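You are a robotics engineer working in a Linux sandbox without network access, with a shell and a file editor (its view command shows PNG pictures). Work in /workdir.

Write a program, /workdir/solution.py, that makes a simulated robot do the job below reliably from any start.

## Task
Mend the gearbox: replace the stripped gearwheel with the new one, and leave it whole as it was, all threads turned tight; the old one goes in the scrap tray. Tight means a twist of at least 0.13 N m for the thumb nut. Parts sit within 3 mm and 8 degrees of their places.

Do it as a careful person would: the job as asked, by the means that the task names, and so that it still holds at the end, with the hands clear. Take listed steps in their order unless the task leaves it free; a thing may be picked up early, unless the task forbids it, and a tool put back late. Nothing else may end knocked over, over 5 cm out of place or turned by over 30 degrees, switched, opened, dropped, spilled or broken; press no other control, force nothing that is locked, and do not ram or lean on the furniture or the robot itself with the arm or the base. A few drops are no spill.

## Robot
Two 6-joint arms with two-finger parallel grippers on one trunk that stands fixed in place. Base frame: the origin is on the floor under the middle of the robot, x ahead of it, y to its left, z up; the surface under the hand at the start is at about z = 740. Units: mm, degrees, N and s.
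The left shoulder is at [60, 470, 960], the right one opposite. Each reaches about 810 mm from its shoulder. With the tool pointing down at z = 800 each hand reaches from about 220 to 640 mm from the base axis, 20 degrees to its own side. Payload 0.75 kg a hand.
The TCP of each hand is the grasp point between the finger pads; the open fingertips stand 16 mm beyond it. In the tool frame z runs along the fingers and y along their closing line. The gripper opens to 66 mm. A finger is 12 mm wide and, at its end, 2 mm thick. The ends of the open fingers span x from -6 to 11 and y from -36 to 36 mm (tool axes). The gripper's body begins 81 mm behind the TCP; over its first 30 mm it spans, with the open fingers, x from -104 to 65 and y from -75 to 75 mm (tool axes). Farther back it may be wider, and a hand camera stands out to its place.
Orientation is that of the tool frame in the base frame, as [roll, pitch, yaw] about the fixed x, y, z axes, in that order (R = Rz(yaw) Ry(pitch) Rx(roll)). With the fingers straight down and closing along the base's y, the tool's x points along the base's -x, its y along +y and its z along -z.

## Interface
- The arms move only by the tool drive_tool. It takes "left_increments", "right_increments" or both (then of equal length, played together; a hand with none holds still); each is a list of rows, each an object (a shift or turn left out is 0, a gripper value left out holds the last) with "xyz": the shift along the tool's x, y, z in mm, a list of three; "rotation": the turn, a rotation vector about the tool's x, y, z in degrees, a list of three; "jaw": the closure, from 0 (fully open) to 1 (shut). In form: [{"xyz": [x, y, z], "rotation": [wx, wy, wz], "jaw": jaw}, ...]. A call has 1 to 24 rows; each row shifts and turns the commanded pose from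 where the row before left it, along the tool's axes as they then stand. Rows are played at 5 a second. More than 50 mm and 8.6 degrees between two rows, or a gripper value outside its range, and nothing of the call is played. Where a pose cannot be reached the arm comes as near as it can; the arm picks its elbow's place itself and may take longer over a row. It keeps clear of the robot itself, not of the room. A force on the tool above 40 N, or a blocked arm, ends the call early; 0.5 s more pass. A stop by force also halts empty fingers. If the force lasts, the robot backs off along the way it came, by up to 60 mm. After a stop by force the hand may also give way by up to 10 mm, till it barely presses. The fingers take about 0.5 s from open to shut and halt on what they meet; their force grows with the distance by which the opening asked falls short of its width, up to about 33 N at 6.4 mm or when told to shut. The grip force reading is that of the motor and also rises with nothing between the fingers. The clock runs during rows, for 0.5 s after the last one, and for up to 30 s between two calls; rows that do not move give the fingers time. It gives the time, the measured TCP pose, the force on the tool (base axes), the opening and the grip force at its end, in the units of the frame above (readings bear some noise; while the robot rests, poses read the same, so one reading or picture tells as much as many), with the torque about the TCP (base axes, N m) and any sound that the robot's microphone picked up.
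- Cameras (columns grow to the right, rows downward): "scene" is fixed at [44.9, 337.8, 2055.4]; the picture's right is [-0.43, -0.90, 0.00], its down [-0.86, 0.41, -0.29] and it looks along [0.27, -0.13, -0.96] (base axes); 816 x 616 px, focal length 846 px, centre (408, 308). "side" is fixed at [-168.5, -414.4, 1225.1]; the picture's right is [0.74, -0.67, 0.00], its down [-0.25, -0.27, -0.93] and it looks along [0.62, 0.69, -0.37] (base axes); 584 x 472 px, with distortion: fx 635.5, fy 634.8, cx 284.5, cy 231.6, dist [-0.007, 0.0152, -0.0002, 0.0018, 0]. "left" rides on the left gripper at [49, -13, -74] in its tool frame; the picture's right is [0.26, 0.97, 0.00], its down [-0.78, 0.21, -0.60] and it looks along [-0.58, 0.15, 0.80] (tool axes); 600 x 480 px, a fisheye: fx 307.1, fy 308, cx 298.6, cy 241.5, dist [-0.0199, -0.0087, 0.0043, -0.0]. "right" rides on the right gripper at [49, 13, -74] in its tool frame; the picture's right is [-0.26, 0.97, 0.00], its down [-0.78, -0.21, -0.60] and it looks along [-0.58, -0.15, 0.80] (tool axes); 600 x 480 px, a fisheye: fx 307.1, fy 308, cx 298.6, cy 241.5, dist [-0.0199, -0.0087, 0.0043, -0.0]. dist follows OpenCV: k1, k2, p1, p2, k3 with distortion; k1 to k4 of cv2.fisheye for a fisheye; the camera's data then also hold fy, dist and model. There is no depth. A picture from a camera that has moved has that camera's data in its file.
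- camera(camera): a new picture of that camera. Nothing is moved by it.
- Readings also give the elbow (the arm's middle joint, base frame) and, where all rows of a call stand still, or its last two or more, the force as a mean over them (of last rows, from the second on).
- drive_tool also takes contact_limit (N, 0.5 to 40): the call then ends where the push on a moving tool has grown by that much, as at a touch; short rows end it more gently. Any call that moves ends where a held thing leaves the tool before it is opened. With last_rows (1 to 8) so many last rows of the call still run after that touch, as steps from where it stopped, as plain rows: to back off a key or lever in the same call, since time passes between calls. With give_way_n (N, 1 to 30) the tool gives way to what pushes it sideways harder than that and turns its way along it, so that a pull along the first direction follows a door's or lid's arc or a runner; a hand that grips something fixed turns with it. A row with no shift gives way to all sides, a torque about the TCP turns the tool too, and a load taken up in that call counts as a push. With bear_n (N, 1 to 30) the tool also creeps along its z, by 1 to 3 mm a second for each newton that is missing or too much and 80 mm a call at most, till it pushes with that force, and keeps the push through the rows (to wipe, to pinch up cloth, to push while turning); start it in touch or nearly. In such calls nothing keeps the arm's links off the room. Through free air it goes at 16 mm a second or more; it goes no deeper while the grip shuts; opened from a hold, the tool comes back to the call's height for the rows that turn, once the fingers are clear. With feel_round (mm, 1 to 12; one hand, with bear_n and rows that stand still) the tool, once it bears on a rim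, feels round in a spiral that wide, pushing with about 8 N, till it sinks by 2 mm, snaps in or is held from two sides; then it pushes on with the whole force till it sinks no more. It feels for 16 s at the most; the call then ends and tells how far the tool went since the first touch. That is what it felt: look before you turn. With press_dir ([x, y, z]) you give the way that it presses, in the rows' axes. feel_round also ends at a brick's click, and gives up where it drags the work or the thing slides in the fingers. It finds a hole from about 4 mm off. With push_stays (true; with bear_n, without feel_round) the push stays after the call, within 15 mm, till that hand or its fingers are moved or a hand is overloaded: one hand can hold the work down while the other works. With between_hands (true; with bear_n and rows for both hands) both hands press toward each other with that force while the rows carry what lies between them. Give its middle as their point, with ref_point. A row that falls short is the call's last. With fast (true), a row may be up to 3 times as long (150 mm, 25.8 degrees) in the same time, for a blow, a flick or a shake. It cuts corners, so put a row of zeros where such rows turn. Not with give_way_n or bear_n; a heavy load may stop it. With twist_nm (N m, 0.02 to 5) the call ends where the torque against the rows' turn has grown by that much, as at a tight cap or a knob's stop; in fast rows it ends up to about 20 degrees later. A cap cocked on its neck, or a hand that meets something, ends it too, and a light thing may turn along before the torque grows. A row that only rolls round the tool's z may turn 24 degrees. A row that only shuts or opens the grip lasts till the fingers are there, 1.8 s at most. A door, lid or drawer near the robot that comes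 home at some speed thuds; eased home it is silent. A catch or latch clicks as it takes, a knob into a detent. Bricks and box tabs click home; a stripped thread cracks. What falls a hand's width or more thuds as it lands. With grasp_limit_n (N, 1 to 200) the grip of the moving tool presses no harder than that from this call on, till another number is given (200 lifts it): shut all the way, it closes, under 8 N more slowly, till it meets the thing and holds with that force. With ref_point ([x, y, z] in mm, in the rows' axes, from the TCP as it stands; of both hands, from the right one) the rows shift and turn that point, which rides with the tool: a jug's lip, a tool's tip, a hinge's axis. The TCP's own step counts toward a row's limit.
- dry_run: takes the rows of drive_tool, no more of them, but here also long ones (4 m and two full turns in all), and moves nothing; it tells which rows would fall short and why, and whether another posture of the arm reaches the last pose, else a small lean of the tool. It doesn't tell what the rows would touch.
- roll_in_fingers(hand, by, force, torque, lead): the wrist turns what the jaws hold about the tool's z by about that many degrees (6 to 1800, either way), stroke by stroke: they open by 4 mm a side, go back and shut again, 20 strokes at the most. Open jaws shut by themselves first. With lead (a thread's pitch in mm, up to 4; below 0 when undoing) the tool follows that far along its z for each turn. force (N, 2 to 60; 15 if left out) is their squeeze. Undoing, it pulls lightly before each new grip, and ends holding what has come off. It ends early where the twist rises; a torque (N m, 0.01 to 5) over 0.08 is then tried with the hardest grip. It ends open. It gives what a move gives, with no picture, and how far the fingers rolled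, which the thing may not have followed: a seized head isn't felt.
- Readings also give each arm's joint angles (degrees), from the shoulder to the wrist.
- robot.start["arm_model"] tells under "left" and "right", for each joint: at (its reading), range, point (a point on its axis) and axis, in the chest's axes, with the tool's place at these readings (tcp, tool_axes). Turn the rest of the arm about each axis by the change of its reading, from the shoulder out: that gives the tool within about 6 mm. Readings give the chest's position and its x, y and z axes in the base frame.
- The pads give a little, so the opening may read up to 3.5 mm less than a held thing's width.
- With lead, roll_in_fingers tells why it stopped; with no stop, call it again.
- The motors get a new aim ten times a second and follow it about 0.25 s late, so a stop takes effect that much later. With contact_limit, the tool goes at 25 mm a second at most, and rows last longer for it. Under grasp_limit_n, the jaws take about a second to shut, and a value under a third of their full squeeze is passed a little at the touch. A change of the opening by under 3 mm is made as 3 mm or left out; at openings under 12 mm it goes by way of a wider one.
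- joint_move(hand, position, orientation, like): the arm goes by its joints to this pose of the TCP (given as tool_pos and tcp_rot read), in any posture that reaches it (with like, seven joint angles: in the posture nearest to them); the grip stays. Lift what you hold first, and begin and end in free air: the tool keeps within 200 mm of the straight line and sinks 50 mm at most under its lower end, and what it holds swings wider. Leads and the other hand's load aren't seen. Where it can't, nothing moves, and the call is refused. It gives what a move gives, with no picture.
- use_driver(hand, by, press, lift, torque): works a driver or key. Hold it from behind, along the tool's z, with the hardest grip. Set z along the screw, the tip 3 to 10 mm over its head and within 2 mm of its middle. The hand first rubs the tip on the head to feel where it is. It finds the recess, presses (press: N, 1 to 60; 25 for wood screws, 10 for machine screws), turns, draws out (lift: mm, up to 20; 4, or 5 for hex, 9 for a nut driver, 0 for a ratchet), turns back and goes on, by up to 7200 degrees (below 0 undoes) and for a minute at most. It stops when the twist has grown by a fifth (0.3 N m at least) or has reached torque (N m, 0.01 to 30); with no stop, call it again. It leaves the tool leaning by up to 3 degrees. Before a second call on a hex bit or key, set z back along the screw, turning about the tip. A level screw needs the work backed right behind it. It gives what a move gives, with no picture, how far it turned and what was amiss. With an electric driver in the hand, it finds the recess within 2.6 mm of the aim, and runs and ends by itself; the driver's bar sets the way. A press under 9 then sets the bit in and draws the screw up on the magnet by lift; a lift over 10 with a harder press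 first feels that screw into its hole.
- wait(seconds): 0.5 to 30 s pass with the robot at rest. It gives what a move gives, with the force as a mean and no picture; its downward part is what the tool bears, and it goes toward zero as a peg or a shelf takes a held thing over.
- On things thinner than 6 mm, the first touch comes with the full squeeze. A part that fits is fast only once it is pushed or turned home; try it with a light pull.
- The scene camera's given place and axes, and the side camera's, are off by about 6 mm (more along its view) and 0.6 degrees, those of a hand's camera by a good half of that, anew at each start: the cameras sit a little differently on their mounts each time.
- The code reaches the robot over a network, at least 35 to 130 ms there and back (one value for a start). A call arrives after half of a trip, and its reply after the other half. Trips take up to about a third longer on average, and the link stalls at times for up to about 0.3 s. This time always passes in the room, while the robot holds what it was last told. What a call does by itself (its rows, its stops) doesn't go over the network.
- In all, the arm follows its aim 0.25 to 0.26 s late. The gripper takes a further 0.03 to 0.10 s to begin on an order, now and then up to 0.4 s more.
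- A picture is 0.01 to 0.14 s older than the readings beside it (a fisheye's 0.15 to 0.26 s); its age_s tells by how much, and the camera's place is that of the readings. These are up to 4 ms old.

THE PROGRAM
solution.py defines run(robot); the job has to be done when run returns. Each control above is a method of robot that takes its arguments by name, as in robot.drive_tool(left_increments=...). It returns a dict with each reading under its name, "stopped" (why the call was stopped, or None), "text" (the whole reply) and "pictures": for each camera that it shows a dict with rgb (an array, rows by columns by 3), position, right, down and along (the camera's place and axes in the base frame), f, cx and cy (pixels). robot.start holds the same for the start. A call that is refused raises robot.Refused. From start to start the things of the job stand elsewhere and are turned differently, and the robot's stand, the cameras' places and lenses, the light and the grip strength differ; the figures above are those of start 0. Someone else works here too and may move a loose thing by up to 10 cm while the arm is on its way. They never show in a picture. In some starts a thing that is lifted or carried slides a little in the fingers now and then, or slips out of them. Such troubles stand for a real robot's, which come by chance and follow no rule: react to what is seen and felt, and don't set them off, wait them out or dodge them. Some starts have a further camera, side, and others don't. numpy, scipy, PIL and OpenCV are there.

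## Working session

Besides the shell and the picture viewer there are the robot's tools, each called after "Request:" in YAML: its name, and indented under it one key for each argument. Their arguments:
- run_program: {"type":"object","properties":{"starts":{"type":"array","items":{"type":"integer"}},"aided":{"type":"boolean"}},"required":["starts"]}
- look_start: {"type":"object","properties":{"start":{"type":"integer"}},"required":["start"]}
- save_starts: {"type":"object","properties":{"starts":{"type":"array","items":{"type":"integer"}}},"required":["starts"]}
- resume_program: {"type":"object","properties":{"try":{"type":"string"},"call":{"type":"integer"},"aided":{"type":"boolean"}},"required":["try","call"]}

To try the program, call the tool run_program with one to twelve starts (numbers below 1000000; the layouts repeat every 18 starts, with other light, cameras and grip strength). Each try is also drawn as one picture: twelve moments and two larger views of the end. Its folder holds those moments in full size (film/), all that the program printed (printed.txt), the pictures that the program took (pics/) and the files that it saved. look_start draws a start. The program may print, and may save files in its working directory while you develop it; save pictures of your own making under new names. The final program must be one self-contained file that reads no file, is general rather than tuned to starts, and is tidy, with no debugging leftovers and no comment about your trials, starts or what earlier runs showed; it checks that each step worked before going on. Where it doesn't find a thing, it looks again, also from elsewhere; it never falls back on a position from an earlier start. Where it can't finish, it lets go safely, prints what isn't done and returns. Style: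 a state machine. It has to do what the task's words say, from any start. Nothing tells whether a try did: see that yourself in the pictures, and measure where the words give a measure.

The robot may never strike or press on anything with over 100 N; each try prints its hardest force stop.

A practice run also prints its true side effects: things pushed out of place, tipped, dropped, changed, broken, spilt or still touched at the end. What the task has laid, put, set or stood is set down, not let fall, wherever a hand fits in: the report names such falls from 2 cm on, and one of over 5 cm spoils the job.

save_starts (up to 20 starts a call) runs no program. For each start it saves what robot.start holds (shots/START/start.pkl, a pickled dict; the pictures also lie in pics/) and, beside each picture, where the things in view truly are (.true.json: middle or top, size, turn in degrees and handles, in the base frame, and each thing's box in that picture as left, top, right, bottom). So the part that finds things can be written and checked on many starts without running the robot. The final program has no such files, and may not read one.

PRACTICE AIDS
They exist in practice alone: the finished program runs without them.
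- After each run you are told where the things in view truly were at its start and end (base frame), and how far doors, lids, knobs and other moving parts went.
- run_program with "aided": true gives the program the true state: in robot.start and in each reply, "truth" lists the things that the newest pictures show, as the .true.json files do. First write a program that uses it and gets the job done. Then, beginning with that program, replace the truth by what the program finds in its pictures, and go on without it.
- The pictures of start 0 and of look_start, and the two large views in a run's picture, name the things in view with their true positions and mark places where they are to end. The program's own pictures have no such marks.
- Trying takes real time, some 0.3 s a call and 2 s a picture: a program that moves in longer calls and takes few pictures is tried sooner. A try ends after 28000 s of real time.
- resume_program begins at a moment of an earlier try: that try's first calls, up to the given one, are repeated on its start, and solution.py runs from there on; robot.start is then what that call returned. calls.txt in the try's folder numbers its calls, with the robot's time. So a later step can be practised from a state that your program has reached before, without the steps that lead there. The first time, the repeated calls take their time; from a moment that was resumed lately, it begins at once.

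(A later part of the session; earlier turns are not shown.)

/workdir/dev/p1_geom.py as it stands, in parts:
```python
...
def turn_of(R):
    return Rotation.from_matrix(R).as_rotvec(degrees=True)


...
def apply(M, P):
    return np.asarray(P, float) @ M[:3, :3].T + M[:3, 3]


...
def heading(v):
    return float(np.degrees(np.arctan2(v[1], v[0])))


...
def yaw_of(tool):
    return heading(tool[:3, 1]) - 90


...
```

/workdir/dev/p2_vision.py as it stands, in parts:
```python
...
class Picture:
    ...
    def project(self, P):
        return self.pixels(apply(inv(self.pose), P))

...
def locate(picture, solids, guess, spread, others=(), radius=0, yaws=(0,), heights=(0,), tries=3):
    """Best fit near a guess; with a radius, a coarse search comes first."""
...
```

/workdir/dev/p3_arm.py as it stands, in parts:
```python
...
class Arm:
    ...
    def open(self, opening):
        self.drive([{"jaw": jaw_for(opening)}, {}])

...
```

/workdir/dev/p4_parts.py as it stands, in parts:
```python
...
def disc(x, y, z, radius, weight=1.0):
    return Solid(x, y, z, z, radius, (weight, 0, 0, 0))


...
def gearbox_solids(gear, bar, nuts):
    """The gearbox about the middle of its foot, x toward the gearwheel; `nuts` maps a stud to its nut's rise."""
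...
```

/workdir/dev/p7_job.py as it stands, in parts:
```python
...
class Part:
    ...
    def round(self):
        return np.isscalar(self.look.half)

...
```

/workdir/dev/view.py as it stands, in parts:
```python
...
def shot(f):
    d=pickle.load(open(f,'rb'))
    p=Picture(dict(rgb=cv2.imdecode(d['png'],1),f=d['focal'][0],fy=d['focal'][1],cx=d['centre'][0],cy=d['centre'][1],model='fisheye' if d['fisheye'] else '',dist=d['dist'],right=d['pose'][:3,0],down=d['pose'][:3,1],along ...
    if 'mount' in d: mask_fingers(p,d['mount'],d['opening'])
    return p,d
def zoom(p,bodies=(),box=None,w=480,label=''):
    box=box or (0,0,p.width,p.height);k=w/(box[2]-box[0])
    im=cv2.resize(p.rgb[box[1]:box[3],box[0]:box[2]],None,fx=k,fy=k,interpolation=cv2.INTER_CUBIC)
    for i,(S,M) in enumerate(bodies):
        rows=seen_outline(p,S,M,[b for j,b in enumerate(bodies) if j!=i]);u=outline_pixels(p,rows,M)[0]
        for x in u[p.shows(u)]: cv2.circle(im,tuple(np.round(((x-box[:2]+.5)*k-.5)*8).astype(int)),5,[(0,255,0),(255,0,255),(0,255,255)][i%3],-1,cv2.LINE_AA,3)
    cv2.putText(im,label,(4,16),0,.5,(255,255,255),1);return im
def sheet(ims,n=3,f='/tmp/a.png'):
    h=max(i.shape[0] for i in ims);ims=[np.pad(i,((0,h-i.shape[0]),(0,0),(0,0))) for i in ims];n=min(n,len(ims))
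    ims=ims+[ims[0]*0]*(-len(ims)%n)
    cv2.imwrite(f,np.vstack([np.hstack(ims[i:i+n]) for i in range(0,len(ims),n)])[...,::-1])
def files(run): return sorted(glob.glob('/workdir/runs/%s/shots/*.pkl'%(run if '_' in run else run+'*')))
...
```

```bash
cd /workdir; grep "TRIAL\|   T \|TROUBLE" runs/029_start6/log.txt | sed 's/  */ /g' | cut -c1-200
```

```text
TRIAL 0 0 0 3 at [ 0.54 0.16 20.31] grip 28.80 25.10 undo [ 178. -141. 350. 47. 0.] [-138. -141. 350. 47. 0.] [-139. -140. 350. 47. 0.]
 T 12 0.3/0.06 0.4/0.06 0.3/0.04 0.5/0.04 [-149. -1. 0. 1. 0.] 25.10
 T 24 0.4/0.05 0.5/0.05 0.5/0.06 0.7/0.10 [-161. -1. 0. 1. 0.] 25.10
 T 36 0.7/0.11 0.7/0.09 0.6/0.15 0.9/0.13 [-172. -1. 0. 1. 0.] 24.90
 T 48 1.0/0.10 1.1/0.18 1.3/0.25 1.4/0.24 [-178. -1. 0. 1. 0.] 25.10
 T 60 2.1/0.30 2.1/0.28 2.3/0.31 1.9/0.30 [175. -1. 0. 1. 0.] 25.10
 T 63 2.7/0.40 [174. -1. 0. 0. 1.] 25.10
TRIAL 0 0 2 3 at [ 0.74 0.24 19.88] grip 29.10 25.30 undo [ 174. -141. 350. 47. 0.] [-169. -141. 350. 47. 0.] [-169. -141. 350. 47. 0.]
 T 12 0.9/0.13 1.3/0.16 1.5/0.22 1.4/0.21 [-178. -1. 0. 1. 1.] 25.30
 T 24 1.3/0.13 1.1/0.13 1.0/0.15 0.5/0.06 [-178. -1. 0. 2. 1.] 25.20
 T 36 1.0/0.15 1.0/0.16 1.3/0.24 1.7/0.27 [-180. -2. 0. 3. 2.] 25.10
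 T 48 1.2/0.22 1.6/0.21 1.4/0.24 1.2/0.13 [179. -2. -1. 4. 1.] 24.90
 T 60 1.0/0.14 1.3/0.20 1.7/0.26 1.7/0.23 [178. -3. -1. 6. 1.] 25.10
 T 72 1.8/0.23 1.6/0.24 1.5/0.19 1.1/0.12 [177. -3. -1. 7. 1.] 24.80
TRIAL 2.50 0 0 3 at [ 2.64 0.15 20.39] grip 29.00 25.10 undo [ 177. -144. 347. 53. 0.] [-138. -144. 347. 53. 0.] [-138. -144. 347. 53. 0.]
 T 12 0.3/0.02 0.3/0.01 0.3/0.07 0.6/0.05 [-149. 0. 0. 0. 0.] 25.10
 T 24 0.4/0.06 0.4/0.06 0.6/0.03 0.9/0.05 [-161. 0. 0. 0. 0.] 25.10
 T 36 0.5/0.09 0.9/0.10 0.9/0.14 1.0/0.13 [-171. -1. 0. 1. 0.] 25.10
 T 48 0.7/0.12 0.6/0.11 0.8/0.15 1.3/0.20 [-174. -1. 0. 1. 0.] 25.10
 T 60 1.4/0.20 1.7/0.23 1.8/0.29 2.0/0.28 [179. -1. -1. 2. 0.] 25.20
 T 72 1.7/0.31 1.4/0.21 1.3/0.23 1.3/0.23 [178. -1. -1. 2. 0.] 25.30
TRIAL 2.50 1.50 0 3 at [ 2.65 0.26 18.46] grip 29.20 25.10 undo [ 178. -145. 346. 55. 0.] [-138. -145. 346. 55. 0.] [-137. -145. 346. 55. 0.]
 T 12 0.0/-0.00 0.1/0.02 0.2/0.04 0.6/0.08 [-149. 0. 0. 1. 0.] 25.10
 T 24 0.3/0.04 0.3/0.08 0.3/0.11 0.9/0.10 [-161. 0. 0. 0. 0.] 25.10
 T 36 0.7/0.10 0.6/0.10 1.1/0.19 1.1/0.19 [-170. -1. 0. 1. 0.] 25.10
 T 48 1.1/0.15 1.1/0.13 1.1/0.12 1.3/0.12 [-174. -1. 0. 2. 0.] 25.10
 T 60 1.3/0.18 1.5/0.22 1.8/0.27 1.8/0.27 [-179. -2. -1. 3. 0.] 25.20
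 T 72 2.1/0.33 1.6/0.23 1.3/0.21 1.3/0.18 [179. -2. -1. 3. 0.] 25.30
TRIAL 2.50 1.50 1 3 at [ 2.42 0.12 19.11] grip 29.00 25.10 undo [ 179. -147. 345. 58. 0.] [-136. -147. 345. 58. 0.] [-136. -147. 345. 59. 0.]
 T 12 0.4/0.01 0.7/0.02 0.5/0.07 0.5/0.03 [-147. 0. 0. 0. 0.] 25.10
 T 24 0.7/-0.01 0.5/0.03 0.8/0.05 0.8/0.09 [-159. 0. 0. 0. 0.] 25.10
 T 36 0.7/0.12 0.8/0.08 0.9/0.11 0.9/0.12 [-171. 0. 0. 0. 0.] 25.10
 T 48 1.2/0.16 0.9/0.16 0.9/0.13 0.9/0.15 [-174. -1. 0. 2. 0.] 25.10
 T 60 1.1/0.15 1.4/0.19 1.3/0.21 1.8/0.28 [-179. -2. -1. 3. 0.] 25.10
 T 72 1.9/0.20 2.0/0.31 1.4/0.25 1.5/0.25 [177. -3. -1. 3. 1.] 25.30
TRIAL 2.50 1.50 0 6 at [ 2.66 0.33 17.58] grip 28.90 25.30 undo [ 176. -149. 344. 62. 0.] [-157. -149. 344. 62. 0.] [-157. -149. 344. 62. 0.]
 T 12 0.7/0.13 1.1/0.13 [-168. 0. 0. 0. 0.] 25.30
 T 24 1.5/0.14 1.1/0.15 [-176. 0. 0. 0. 0.] 25.30
 T 36 0.8/0.06 1.3/0.20 [-177. 0. 0. 0. 0.] 25.10
 T 48 1.7/0.21 1.7/0.22 [-179. -1. -1. 2. 0.] 25.10
 T 60 0.7/0.11 1.9/0.24 [-180. -1. -1. 3. 0.] 25.10
 T 72 1.9/0.31 1.9/0.27 [179. -2. -1. 3. 0.] 25.20
TRIAL 0 1.50 0 6 at [ 0.56 0.2 16.85] grip 29.30 25.30 undo [ 179. -151. 343. 65. 0.] [-155. -150. 343. 65. 0.] [-155. -150. 343. 65. 0.]
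 T 12 0.6/0.09 0.8/0.10 [-166. 0. 0. 0. 0.] 25.30
 T 24 0.7/0.15 1.1/0.18 [-174. -1. -1. 1. 0.] 25.30
 T 36 1.1/0.13 1.1/0.19 [-175. -1. -1. 1. 0.] 25.10
 T 48 1.6/0.23 1.3/0.23 [178. -1. -1. 2. 0.] 24.90
 T 60 1.1/0.15 1.0/0.13 [178. -1. -1. 2. 0.] 25.10
 T 72 1.7/0.19 1.7/0.24 [177. -2. -1. 3. 0.] 25.20
TRIAL 4 1.50 0 6 at [ 4.29 -0. 17.6 ] grip 28.90 25.30 undo [ 177. -153. 341. 69. 0.] [-154. -152. 341. 69. 0.] [-154. -152. 341. 69. 0.]
 T 12 0.5/0.07 0.8/0.10 [-165. 0. 0. 0. 0.] 25.30
 T 24 1.2/0.16 1.2/0.20 [-175. -1. -1. 1. 0.] 25.30
 T 36 0.3/0.05 0.8/0.14 [-175. -2. -1. 2. 0.] 25.10
 T 48 1.8/0.26 2.0/0.27 [179. -2. -1. 2. 0.] 25.10
 T 60 2.1/0.30 1.4/0.17 [177. -2. -1. 2. 0.] 24.90
 T 72 1.6/0.20 2.0/0.29 [177. -2. -1. 2. 0.] 25.10
```

```bash
cd /workdir
awk '/== INSPECT/{c++} c==1' runs/028_start10/log.txt | head -8 | cut -c1-150;  echo; grep -B6 -A3 "TROUBLE" runs/028_start0/log.txt | cut -c1-150; echo; grep -B5 -m1 "TROUBLE" runs/028_start1/log.txt | cut -c1-150; awk '/== FIT_BAR/,0' runs/028_start1/log.txt | grep -v "score" | uniq | cut -c1-150 | head -70
```

```text
== INSPECT call 533 clock 895.90
   find box 0.75
      fix [0.63 0.31 0.68] box [-4.    4.23 -1.99] tool [  3.4    0.74 190.83]
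   height left thumb nut 0.38 0.82
   height right thumb nut 1.27 0.63
TROUBLE the right thumb nut is not down on the bar
== RECOVER call 535 clock 899.00
  TRUE [('gearbox bed', [368.0, 96.0, 799.0], -94.0, 0), ('gearwheel', [366.0, 79.0, 817.0], 172.0, 0), ('bearing bar', [368.0, 97.0, 831.0], -94.0, 0

   grasp cost 20.69
   closer 0.81 [-0.05 -0.85  1.01 -0.15  0.21 -0.  ]
   closer 0.83 [-0.26 -1.4  -0.77  0.09 -0.67  0.  ]
   grasp left thumb nut -83.40 0 [ 0.39  0.47 -0.02 -0.04 -0.02 -0.06]
   held 0.86 chg [-0.08  1.77 -0.    0.5   0.4  -0.  ] at [ 0.16  0.18 19.75] 25.50
   score 0.40
TROUBLE the gearbox is not where it was
== RECOVER call 417 clock 691.80
  TRUE [('gearbox bed', [351.0, 119.0, 799.0], -72.0, 0), ('gearwheel', [357.0, 103.0, 817.0], 159.0, 0), ('bearing bar', [351.0, 118.0, 831.0], -72.0
== FIT_NUTS call 420 clock 694.00

      fix [ 0.21 -0.3  -0.22] box [ 2.75 -1.3   0.07] tool [ -1.86  -2.29 191.03]
== REMOVE_NUTS call 62 clock 101.40
   find box 0.81
      fix [0.18 0.21 0.09] box [-0.19  1.99 -0.05] tool [  1.85  -0.95 192.  ]
   score 0.35
TROUBLE the gearbox is not where it was
== FIT_BAR call 298 clock 522.90
   spot bearing bar 0.83 [ 2.25  1.46 -5.61  0.07 -0.41  0.78]
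   grasp cost 0.90
   closer 0.89 [-1.76 -1.18  3.49  0.32  1.28 -0.28]
   closer 0.84 [-0.35 -1.14 -0.08  0.13 -0.19 -0.01]
   grasp bearing bar 356.56 0 [-0.46  0.67  0.84  0.19  0.45  0.14]
   held 0.84 chg [-0.23  0.21 -0.21 -0.87 -0.12  0.39] at [ 0.18  0.17 17.77] 21.30
      fix [1.03 0.39 0.11] box [-3.39  4.3   0.05] tool [  4.36  24.51 147.16]
   held 0.85 chg [ 0.22 -0.26  5.33  0.91  1.56 -0.19] at [ 0.4 -0.1 23.1] 21.30
      fix [-0.48 -0.36  0.21] box [-1.47 -2.31  0.01] tool [ -1.11  24.91 127.19]
   held 0.86 chg [ 0.04 -0.06  0.03  0.48  0.   -0.03] at [ 0.44 -0.16 23.13] 21.30
TROUBLE the bearing bar sits askew in the fingers
== RECOVER call 316 clock 550.10
  TRUE [('gearbox bed', [333.0, 58.0, 799.0], -64.0, 0), ('gearwheel', [341.0, 42.0, 817.0], -52.0, 0), ('bearing bar', [355.0, 69.0, 858.0], -64.0, 1
== FIT_BAR call 320 clock 554.90
   held 0.83 chg [-0.06  0.01  0.03  0.2  -0.12  0.01] at [ 0.38 -0.15 23.16] 21.30
parking bearing bar [360. 364. 740.] 31.00
   held 0.83 chg [-0.    0.3   0.3  -1.52 -0.27  0.14] at [ 0.37  0.16 23.46] 21.30
   set down bearing bar -4.45 0 [-1.31 -0.75 -1.61  0.73  2.21  0.  ]
   spot bearing bar 0.81 [ 1.03  1.23 -4.99  0.   -0.39  0.15]
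   grasp cost 0.45
   closer 0.88 [-1.33 -0.7   3.27  0.62  1.32 -0.29]
   closer 0.86 [ 0.36 -0.77  0.06  0.17 -0.01 -0.05]
   grasp bearing bar 355.65 0 [ 0.83  0.04  0.14  0.27 -0.14  0.07]
   held 0.83 chg [ 0.34  0.39  0.08 -1.08 -0.05  0.25] at [ 2.09  0.17 17.34] 21.30
      fix [-0.32 -0.   -0.13] box [1.47 0.24 0.06] tool [  0.39  20.97 148.59]
   held 0.84 chg [ 0.1  -0.29  2.18  1.18  0.5  -0.11] at [ 2.2  -0.12 19.52] 21.30
      fix [ 0.45 -0.18 -0.  ] box [-0.88 -0.65 -0.05] tool [  0.39  24.76 124.97]
   held 0.84 chg [ 0.   -0.02  0.12  0.55  0.06 -0.02] at [ 2.2  -0.14 19.64] 21.30
      holes [ 62.33   0.37 103.27 -61.67   0.23 103.46]
   held 0.84 chg [-0.03  0.02 -0.01 -0.28  0.14 -0.01] at [ 2.17 -0.12 19.63] 21.30
      holes [ 62.06   0.76 101.29 -61.94   0.36 102.19]
PROBE 0 True 2.46 1.19
      holes [ 62.06   0.76 101.29 -61.94   0.36 102.19]
      fix [-0.24  0.04 -0.06] box [-0.15 -0.12 -0.14] tool [  0.49  24.82 123.93]
   held 0.83 chg [ 0.03 -0.04  0.06  0.54 -0.12  0.03] at [ 2.2  -0.17 19.69] 21.30
      holes [ 63.46   0.4  105.58 -60.54   0.14 104.75]
   held 0.85 chg [-0.04  0.01 -0.03 -0.36  0.15 -0.02] at [ 2.16 -0.16 19.66] 21.30
      holes [ 63.45  -0.01 100.84 -60.55  -0.34 101.4 ]
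PROBE 1 True 4.58 0.40
      holes [ 63.45  -0.01 100.84 -60.55  -0.34 101.4 ]
      fix [-0.03  0.17  0.2 ] box [-1.02  0.82  0.01] tool [  2.73  25.55 124.12]
   held 0.84 chg [ 0.06 -0.03 -0.06  0.26  0.07  0.01] at [ 2.22 -0.18 19.6 ] 21.30
      holes [ 62.23   0.76 103.63 -61.77   0.28 103.74]
   held 0.83 chg [ 0.02  0.07 -0.04 -0.52  0.36  0.02] at [ 2.24 -0.11 19.56] 21.30
      holes [ 61.76   0.84 100.41 -62.22   0.36 101.95]
PROBE 2 True 2.74 0.95
      holes [ 61.76   0.84 100.41 -62.22   0.36 101.95]
      fix [ 0.06 -0.15 -0.03] box [-0.17 -1.17  0.06] tool [ -0.31  23.69 123.63]
   held 0.83 chg [ 0.03 -0.06  0.01  0.5  -0.04  0.01] at [ 2.27 -0.18 19.57] 21.30
      holes [ 63.05   0.56 105.6  -60.95   0.25 105.23]
   held 0.84 chg [ 0.01  0.04  0.02 -0.58  0.21 -0.03] at [ 2.27 -0.13 19.59] 21.30
      holes [ 62.47   0.59 100.82 -61.52  -0.05 101.96]
PROBE 3 True 4.60 0.96
      holes [ 62.47   0.59 100.82 -61.52  -0.05 101.96]
      fix [0.03 0.   0.06] box [-0.07  0.32  0.05] tool [ -0.06  25.97 125.72]
   held 0.85 chg [ 0.02 -0.06 -0.04  0.6  -0.04  0.01] at [ 2.29 -0.19 19.55] 21.30
      holes [ 62.9   -0.37 105.84 -61.1    0.14 105.35]
   held 0.84 chg [-0.02  0.01  0.05 -0.12  0.12 -0.02] at [ 2.28 -0.18 19.6 ] 21.30
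      holes [ 61.95  -0.48 101.11 -62.05   0.19 101.97]
PROBE 4 True 4.84 0.97
      holes [ 61.95  -0.48 101.11 -62.05   0.19 101.97]
      fix [-0.09 -0.05  0.02] box [0.55 0.24 0.13] tool [  0.73  24.4  124.51]
   held 0.84 chg [ 0.04 -0.01 -0.04  0.25  0.02  0.03] at [ 2.32 -0.19 19.56] 21.30
      holes [ 63.37   0.26 104.64 -60.63   0.57 104.56]
   held 0.84 chg [ 0.02  0.06 -0.05 -0.62  0.17 -0.  ] at [ 2.34 -0.13 19.51] 21.30
      holes [ 63.07   0.6  101.04 -60.93   0.64 101.97]
PROBE 5 True 3.64 0.97
      holes [ 63.07   0.6  101.04 -60.93   0.64 101.97]
      fix [ 0.35  0.11 -0.09] box [ 0.31  0.24 -0.09] tool [  0.9   24.06 128.1 ]
```

```bash
cd /workdir/dev; python view.py 028_start1 | tr ' ' '\n' | sed -n '75,100p' | tr '\n' ' '; awk '/== FIT_BAR/,0' ../runs/028_start1/log.txt | grep "PROBE\|TROUBLE" | cut -c1-60 | tr '\n' ';'; grep mount ../runs/028_start1/log.txt;  awk '/== FIT_BAR/,0' ../runs/028_start1/log.txt | grep score | head -12 | tr '\n' ' '
```

```text
075_held 076_held 077_spot 078_closer 079_closer 080_held 081_fix 082_held 083_fix 084_held 085_held 086_fix 087_held 088_held 089_fix 090_held 091_held 092_fix 093_held 094_held 095_fix 096_held 097_held 098_fix 099_held 100_held TROUBLE the bearing bar sits askew in the fingers;PROBE 0 True 2.46 1.19;PROBE 1 True 4.58 0.40;PROBE 2 True 2.74 0.95;PROBE 3 True 4.60 0.96;PROBE 4 True 4.84 0.97;PROBE 5 True 3.64 0.97;PROBE 6 True 5.56 0.93;PROBE 7 True 4.71 0.30;PROBE 8 True 4.41 0.97;PROBE 9 True 4.50 0.98;TROUBLE the bearing bar does not find its place;PROBE 0 True 3.76 1.31;PROBE 1 True 4.63 1.09;PROBE 2 True 4.81 1.75;PROBE 3 True 4.96 1.29;PROBE 4 True 4.37 0.87;PROBE 5 True 2.49 0.86;PROBE 6 True 3.75 0.67;PROBE 7 True 4.98 0.73;PROBE 8 True 5.26 0.49;PROBE 9 True 4.75 0.41;TROUBLE the bearing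 bar does not find its place;PROBE 0 True 2.80 0.31;PROBE 1 False 3.01 0.56;PROBE 2 True 4.20 1.02;PROBE 3 True 5.42 0.47;PROBE 4 True 3.17 0.79;PROBE 5 True 3.89 1.10;PROBE 6 True 4.32 1.02;PROBE 7 True 3.65 0.91;PROBE 8 True 3.28 0.05;PROBE 9 True 4.71 0.82;TROUBLE the bearing bar does not find its place;PROBE 0 True 3.99 0.91;PROBE 1 True 4.90 0.89;PROBE 2 True 3.86 0.68;PROBE 3 True 4.51 0.97;PROBE 4 True 3.78 0.51;PROBE 5 True 4.52 0.50;PROBE 6 True 5.30 0.96;PROBE 7 True 3.46 0.59;TROUBLE the bearing bar sits askew in the fingers;TROUBLE the left arm was stopped: stopped in row 7 (left han;TROUBLE the bearing bar is not where it was;PROBE 0 True 2.49 0.84;PROBE 1 True 3.03 0.48;PROBE 2 True 2.97 0.49;PROBE 3 True 5.14 0.96;PROBE 4 True 4.81 0.69;PROBE 5 True 3.54 0.66;PROBE 6 True 2.88 0.62;PROBE 7 True 3.11 0.71;PROBE 8 True 3.10 1.29;PROBE 9 True 5.10 1.59;TROUBLE the bearing bar does not find its place;mount left 1.00 [ 3.59 -0.65 -5.29 -0.01 -0.08 -0.06]
mount right 0.96 [ 0.25 -3.96  0.25 -0.13 -0.02  0.03]
   score 0.79    score 0.81    score 0.82    score 0.81    score 0.79    score 0.78    score 0.78    score 0.81    score 0.78    score 0.79    score 0.78    score 0.79 
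```

```bash
cd /workdir/dev; cat > t18.py <<'E'
from view import *
fs=files(sys.argv[1]);ims=[]
box=eval(sys.argv[3]) if len(sys.argv)>3 else (150,0,450,300)
for i in eval(sys.argv[2]):
    p,d=shot(fs[i-1])
    ims.append(zoom(p,[(d['S'],d['M'])]+list(d.get('others',[])),box,w=750,label=str(i)+d['tag']))
sheet(ims,2)
E
python t18.py 028_start1 "[83,85]" "(150,0,450,340)"
```

```text
(no output)
```

View /tmp/a.png

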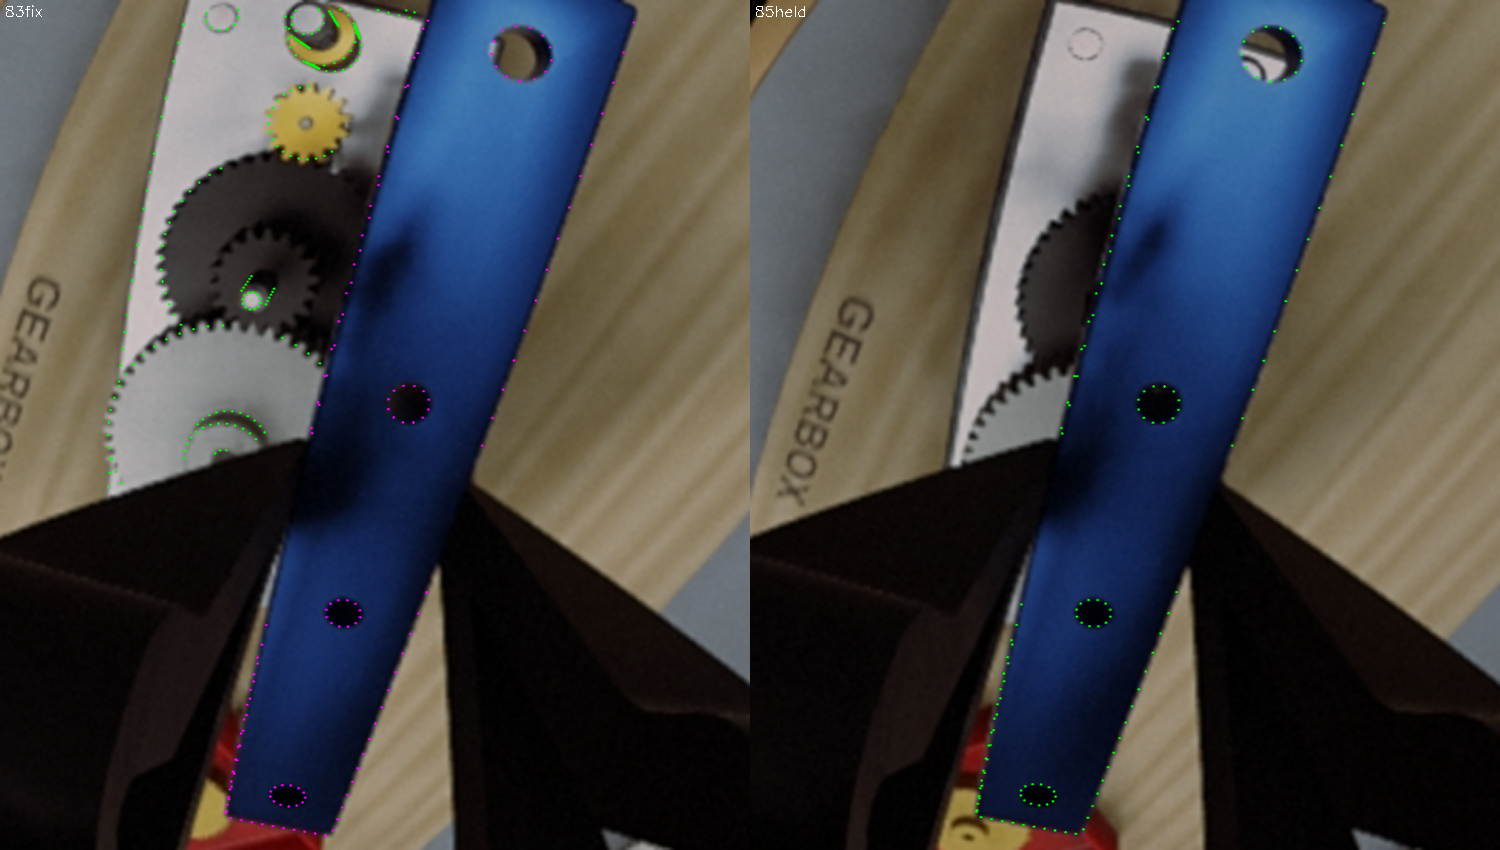

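```bash
cd /workdir/dev; cat > t19.py <<'E'
from view import *
for run in sys.argv[1:]:
    fs=files(run);n=0
    for i in range(len(fs)-1):
        if not fs[i].endswith('held.pkl') or not fs[i+1].endswith('fix.pkl'): continue
        p,d=shot(fs[i]);_,e=shot(fs[i+1])
        if d['S'][0].round: continue
        G=e['G'];S=gearbox_solids(True,False,{})
        rel=apply(inv(G),d['M'][:3,3])
        if abs(rel[1])>5 or rel[2]>110: continue
        M,s=locate(p,S,G,(1.5,1.5,.4,.15,.15,.6),[(d['S'],d['M'])],4)
        X=inv(G)@M
        print(run,i+1,'%.2f'%s,X[:3,3],turn_of(X[:3,:3]),'holes',apply(inv(M)@d['M'],[(62,0,0),(-62,0,0)]).ravel());n+=1
        if n>7:break
E
python t19.py 028_start1 028_start0 028_start3 028_start6 028_start10 028_start14; grep -c PROBE ../runs/028_start*/log.txt
```

```text
028_start1 85 0.83 [-0.72 -0.63  0.02] [-0.09 -0.01 -0.05] holes [-61.21   0.77 102.18  62.78   1.29 101.27]
028_start1 88 0.84 [-0.45  0.16 -0.01] [-0.08 -0.    0.03] holes [-60.09  -0.6  101.42  63.9   -0.33 100.85]
028_start1 91 0.83 [-0.85 -0.05 -0.02] [-0.09 -0.01  0.  ] holes [-61.36   0.25 101.97  62.63   0.74 100.42]
028_start1 94 0.83 [-0.79  0.56 -0.03] [-0.1  -0.01 -0.03] holes [-60.71  -0.82 102.    63.28  -0.11 100.83]
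028_start1 97 0.85 [-0.47 -0.01  0.01] [-0.1  -0.   -0.09] holes [-61.57  -0.07 101.97  62.43  -0.55 101.1 ]
028_start1 100 0.84 [-0.33 -0.61  0.  ] [-0.09 -0.   -0.13] holes [-60.59   0.95 101.98  63.4    1.19 101.04]
028_start1 103 0.85 [-0.74 -0.34  0.  ] [-0.04 -0.01 -0.17] holes [-61.6    0.16 101.93  62.39   0.62 101.01]
028_start1 106 0.84 [-0.21 -0.58  0.  ] [-0.11 -0.   -0.13] holes [-59.95  -0.05 101.3   64.05   0.09 100.53]
028_start0 59 0.75 [ 0.12 -0.21  0.25] [-0.09  0.01  0.1 ] holes [-62.     0.65  77.94  62.    -0.03  76.78]
028_start3 64 0.63 [ 1.46  0.17 -0.02] [ 0.14 -0.1   0.19] holes [-62.77   0.2   77.15  61.22  -0.74  77.27]
028_start6 77 0.78 [-0.61  0.15 -0.35] [ 0.3  -0.25 -0.49] holes [ 61.87   0.42  78.31 -62.12   0.11  76.46]
028_start10 74 0.00 [0. 0. 0.] [0. 0. 0.] holes [-325.06  -57.64    4.52 -295.46   62.77    3.98]
028_start10 80 0.80 [-0.17  0.98 -0.52] [ 0.1  -0.06  0.21] holes [-61.88  -0.02  78.71  62.1   -0.02  76.96]
028_start14 63 0.79 [0.24 0.46 0.09] [-0.12 -0.03  0.06] holes [-62.01  -0.53  77.95  61.99  -0.34  77.02]
../runs/028_start0/log.txt:4
../runs/028_start1/log.txt:49
../runs/028_start10/log.txt:8
../runs/028_start14/log.txt:4
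../runs/028_start3/log.txt:5
../runs/028_start6/log.txt:5
```

```bash
cd /workdir/dev; cat > t20.py <<'E'
from view import *
ims=[]
for run,i in eval(sys.argv[1]):
    fs=files(run);p,d=shot(fs[i-1]);G=next(shot(f)[1]['G'] for f in fs[i:] if f.endswith('fix.pkl'))
    S=gearbox_solids(True,False,{})
    M,s=locate(p,S,G,(1.5,1.5,.4,.15,.15,.6),[(d['S'],d['M'])],4)
    u=p.project(apply(d['M'],[(62,0,5),(-62,0,5)]));u=u[u[:,1].argmin()].astype(int)
    box=(u[0]-70,max(0,u[1]-30),u[0]+30,max(0,u[1]-30)+70)
    ims.append(zoom(p,[],box,w=500,label=run+' '+str(i)))
    ims.append(zoom(p,[(S,M)],box,w=500))
    ims.append(zoom(p,[(d['S']+[disc(x,0,0,3.3) for x in (62,-62)],d['M'])],box,w=500))
sheet(ims,3)
E
python t20.py "[('028_start1',85),('028_start1',97),('028_start0',58)]"
```

```text
(no output)
```

View /tmp/a.png

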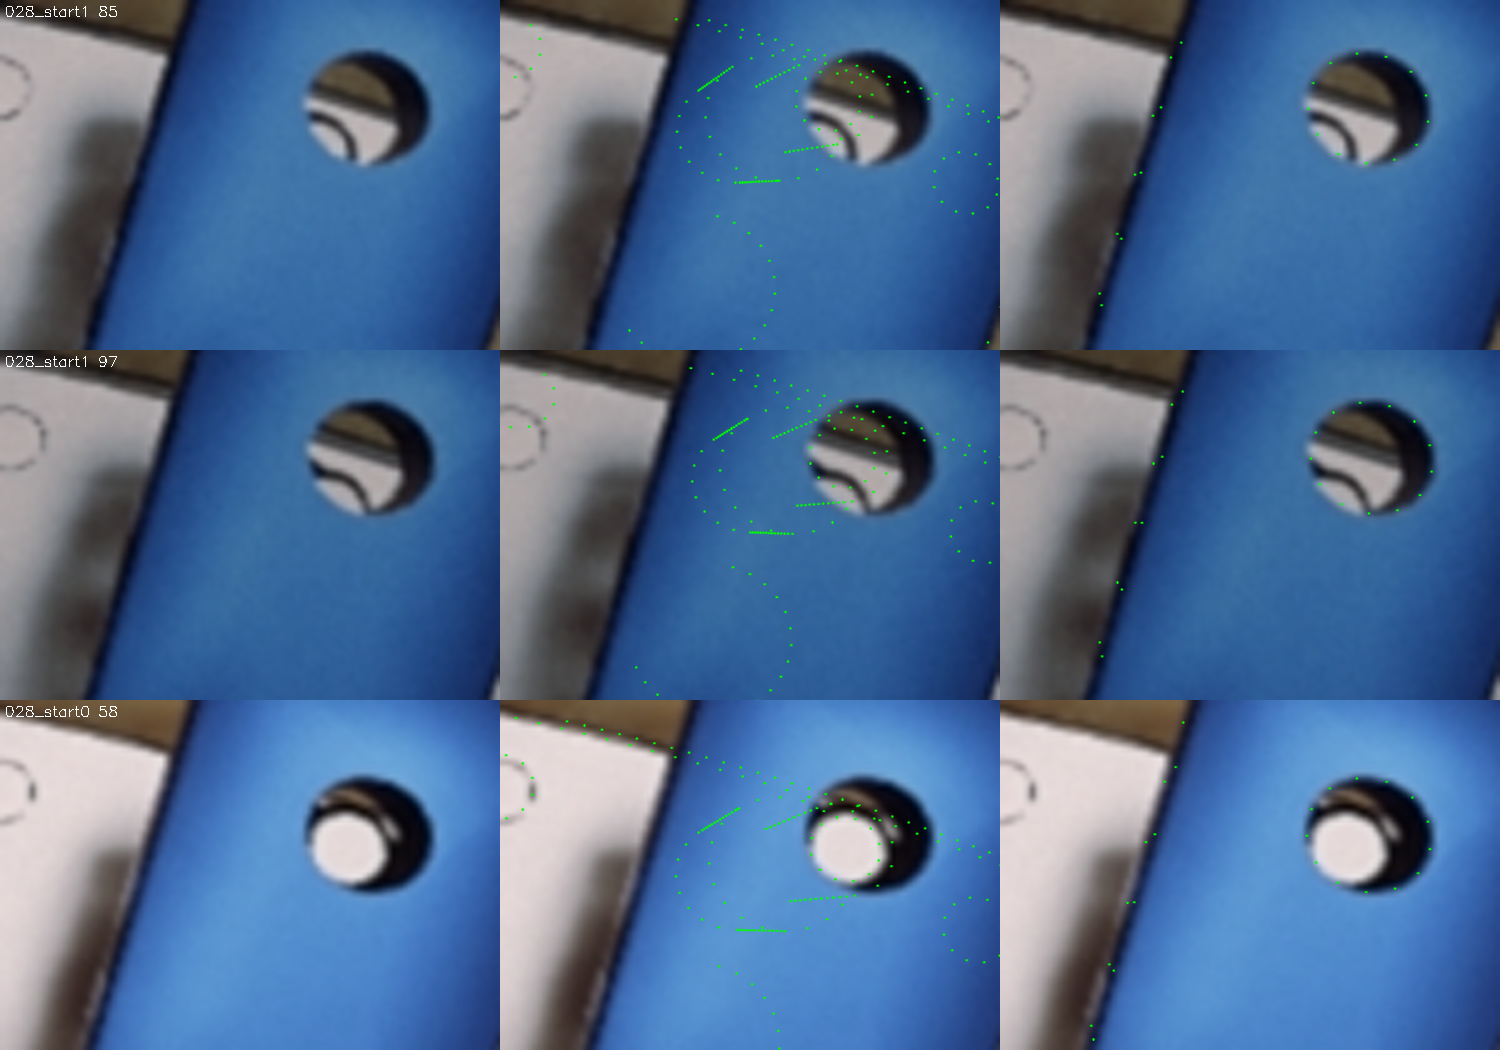

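```bash
cd /workdir/dev; cat > t21.py <<'E'
from view import *
import re
for run in sys.argv[1:]:
    txt=open('/workdir/runs/%s/printed.txt'%run).read()
    fs=files(run);out=[]
    for f in fs[:40]:
        if not(f.endswith('fix.pkl') or f.endswith('findbox.pkl')):continue
        p,d=shot(f)
        if d['side']!='left':continue
        M=d['M'];T=d['pose']@inv(d['mount'])
        # box as seen from the raw readings
        raw=d['read']@inv(T)@M
        out.append('%s yaw%.0f box(%.1f %.1f %.1f) raw(%.1f %.1f %.1f) off%s'%(f[-14:-4].split('/')[-1],yaw_of(T),*M[:2,3],heading(M[:3,0]),*raw[:2,3],heading(raw[:3,0]),d['offsets'].round(1)))
    print(run);print('\n'.join(out[:int(4)]))
E
python t21.py 028_start0 028_start1 028_start3 028_start6 028_start10 028_start14
```

```text
028_start0
02_findbox yaw-50 box(355.2 102.1 115.7) raw(355.2 102.1 115.7) off[0. 0. 0. 0. 0. 0.]
04_findbox yaw-50 box(349.6 126.7 -64.9) raw(354.8 102.8 -64.3) off[ 0.   0.1  0.1 -1.8  3.   0. ]
005_fix yaw-212 box(350.8 124.3 -64.8) raw(356.8 107.0 -63.9) off[ 0.   0.1  0.1 -1.7  2.6  0. ]
006_fix yaw-213 box(346.5 125.3 -64.5) raw(356.1 107.7 -63.7) off[ 0.   0.1  0.2 -1.3  3.3  0. ]
028_start1
02_findbox yaw-58 box(324.9 9.6 112.3) raw(324.9 9.6 112.3) off[0. 0. 0. 0. 0. 0.]
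11_findbox yaw-56 box(356.3 35.7 -67.7) raw(324.6 6.1 -67.0) off[ 0.   0.5  0.3 -6.3  0.4  0. ]
012_fix yaw-68 box(352.7 37.2 -67.8) raw(327.5 9.1 -66.4) off[ 0.   0.5  0.3 -6.2  0.7  0. ]
013_fix yaw-68 box(351.9 36.8 -67.9) raw(330.3 11.3 -65.9) off[ 0.   0.5  0.3 -6.2  0.9  0. ]
028_start3
02_findbox yaw-55 box(337.4 79.9 94.9) raw(337.4 79.9 94.9) off[0. 0. 0. 0. 0. 0.]
04_findbox yaw-55 box(351.0 59.0 -85.0) raw(336.0 79.4 -85.1) off[ 0.   0.1 -0.  -0.1 -3.7 -0. ]
005_fix yaw-85 box(352.5 59.0 -85.3) raw(337.2 76.6 -85.2) off[ 0.   0.1 -0.  -0.4 -3.8 -0. ]
006_fix yaw-85 box(351.2 61.0 -85.4) raw(338.6 74.8 -85.3) off[ 0.   0.  -0.1 -0.4 -3.4 -0. ]
028_start6
02_findbox yaw-48 box(468.2 35.7 81.9) raw(468.2 35.7 81.9) off[0. 0. 0. 0. 0. 0.]
09_findbox yaw-48 box(461.6 33.0 -98.1) raw(468.2 36.0 -98.2) off[ 0.  -0.   0.   1.   0.3  0. ]
010_fix yaw-98 box(461.4 32.2 -98.0) raw(467.5 35.3 -98.0) off[ 0.  -0.1 -0.   1.1  0.5  0. ]
011_fix yaw-98 box(463.5 35.1 -98.1) raw(467.0 36.6 -98.1) off[ 0.  -0.1 -0.   0.6  0.4  0. ]
028_start10
02_findbox yaw-47 box(413.7 86.8 111.9) raw(413.7 86.8 111.9) off[0. 0. 0. 0. 0. 0.]
09_findbox yaw-48 box(415.6 76.8 -68.0) raw(414.0 86.8 -68.0) off[ 0.  -0.1 -0.1  0.8 -1.1  0. ]
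010_fix yaw-68 box(414.5 77.8 -67.9) raw(413.8 85.6 -68.1) off[ 0.  -0.1 -0.1  0.8 -0.8  0. ]
011_fix yaw-68 box(414.5 77.9 -68.0) raw(414.2 84.6 -68.2) off[ 0.  -0.2 -0.1  0.8 -0.7  0. ]
028_start14
02_findbox yaw-49 box(374.7 124.2 94.5) raw(374.7 124.2 94.5) off[0. 0. 0. 0. 0. 0.]
04_findbox yaw-50 box(365.0 110.1 -85.0) raw(375.1 123.2 -85.5) off[ 0.  -0.1 -0.   2.4 -0.4 -0. ]
005_fix yaw-210 box(361.9 113.1 -84.9) raw(367.5 122.6 -85.9) off[ 0.  -0.1 -0.1  2.2 -0.2 -0. ]
006_fix yaw-210 box(363.4 113.0 -84.8) raw(367.1 121.4 -85.9) off[ 0.  -0.1 -0.1  2.1 -0.4 -0. ]
```

```bash
cd /workdir; ls; ls dev; wc -l dev/p*.py
```

```text
dev
pics
runs
shots
solution.py
start0
P.pkl
__pycache__
cal.py
cal2.py
ck_bar.pkl
ck_gear.pkl
ck_gearon.pkl
ck_n0.pkl
ck_n1.pkl
ck_new.pkl
ck_nuton.pkl
ck_pin.pkl
ck_u6.pkl
ck_u9.pkl
dev.py
devlog.py
ed.py
fing.pkl
k0.py
old
p1_geom.py
p2_vision.py
p3_arm.py
p4_parts.py
p5_find.py
p6_hand.py
p7_job.py
p8_states.py
t1.py
t10.py
t11.py
t12.py
t13.py
t14.py
t15.py
t16.py
t17.py
t18.py
t19.py
t2.py
t20.py
t21.py
t3.py
t4.py
t5.py
t6.py
t7.py
t8.py
t9.py
v0.py
v1.py
view.py
x0.py
   89 dev/p1_geom.py
  315 dev/p2_vision.py
  267 dev/p3_arm.py
   50 dev/p4_parts.py
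   84 dev/p5_find.py
   49 dev/p6_hand.py
  459 dev/p7_job.py
  360 dev/p8_states.py
 1673 total
```

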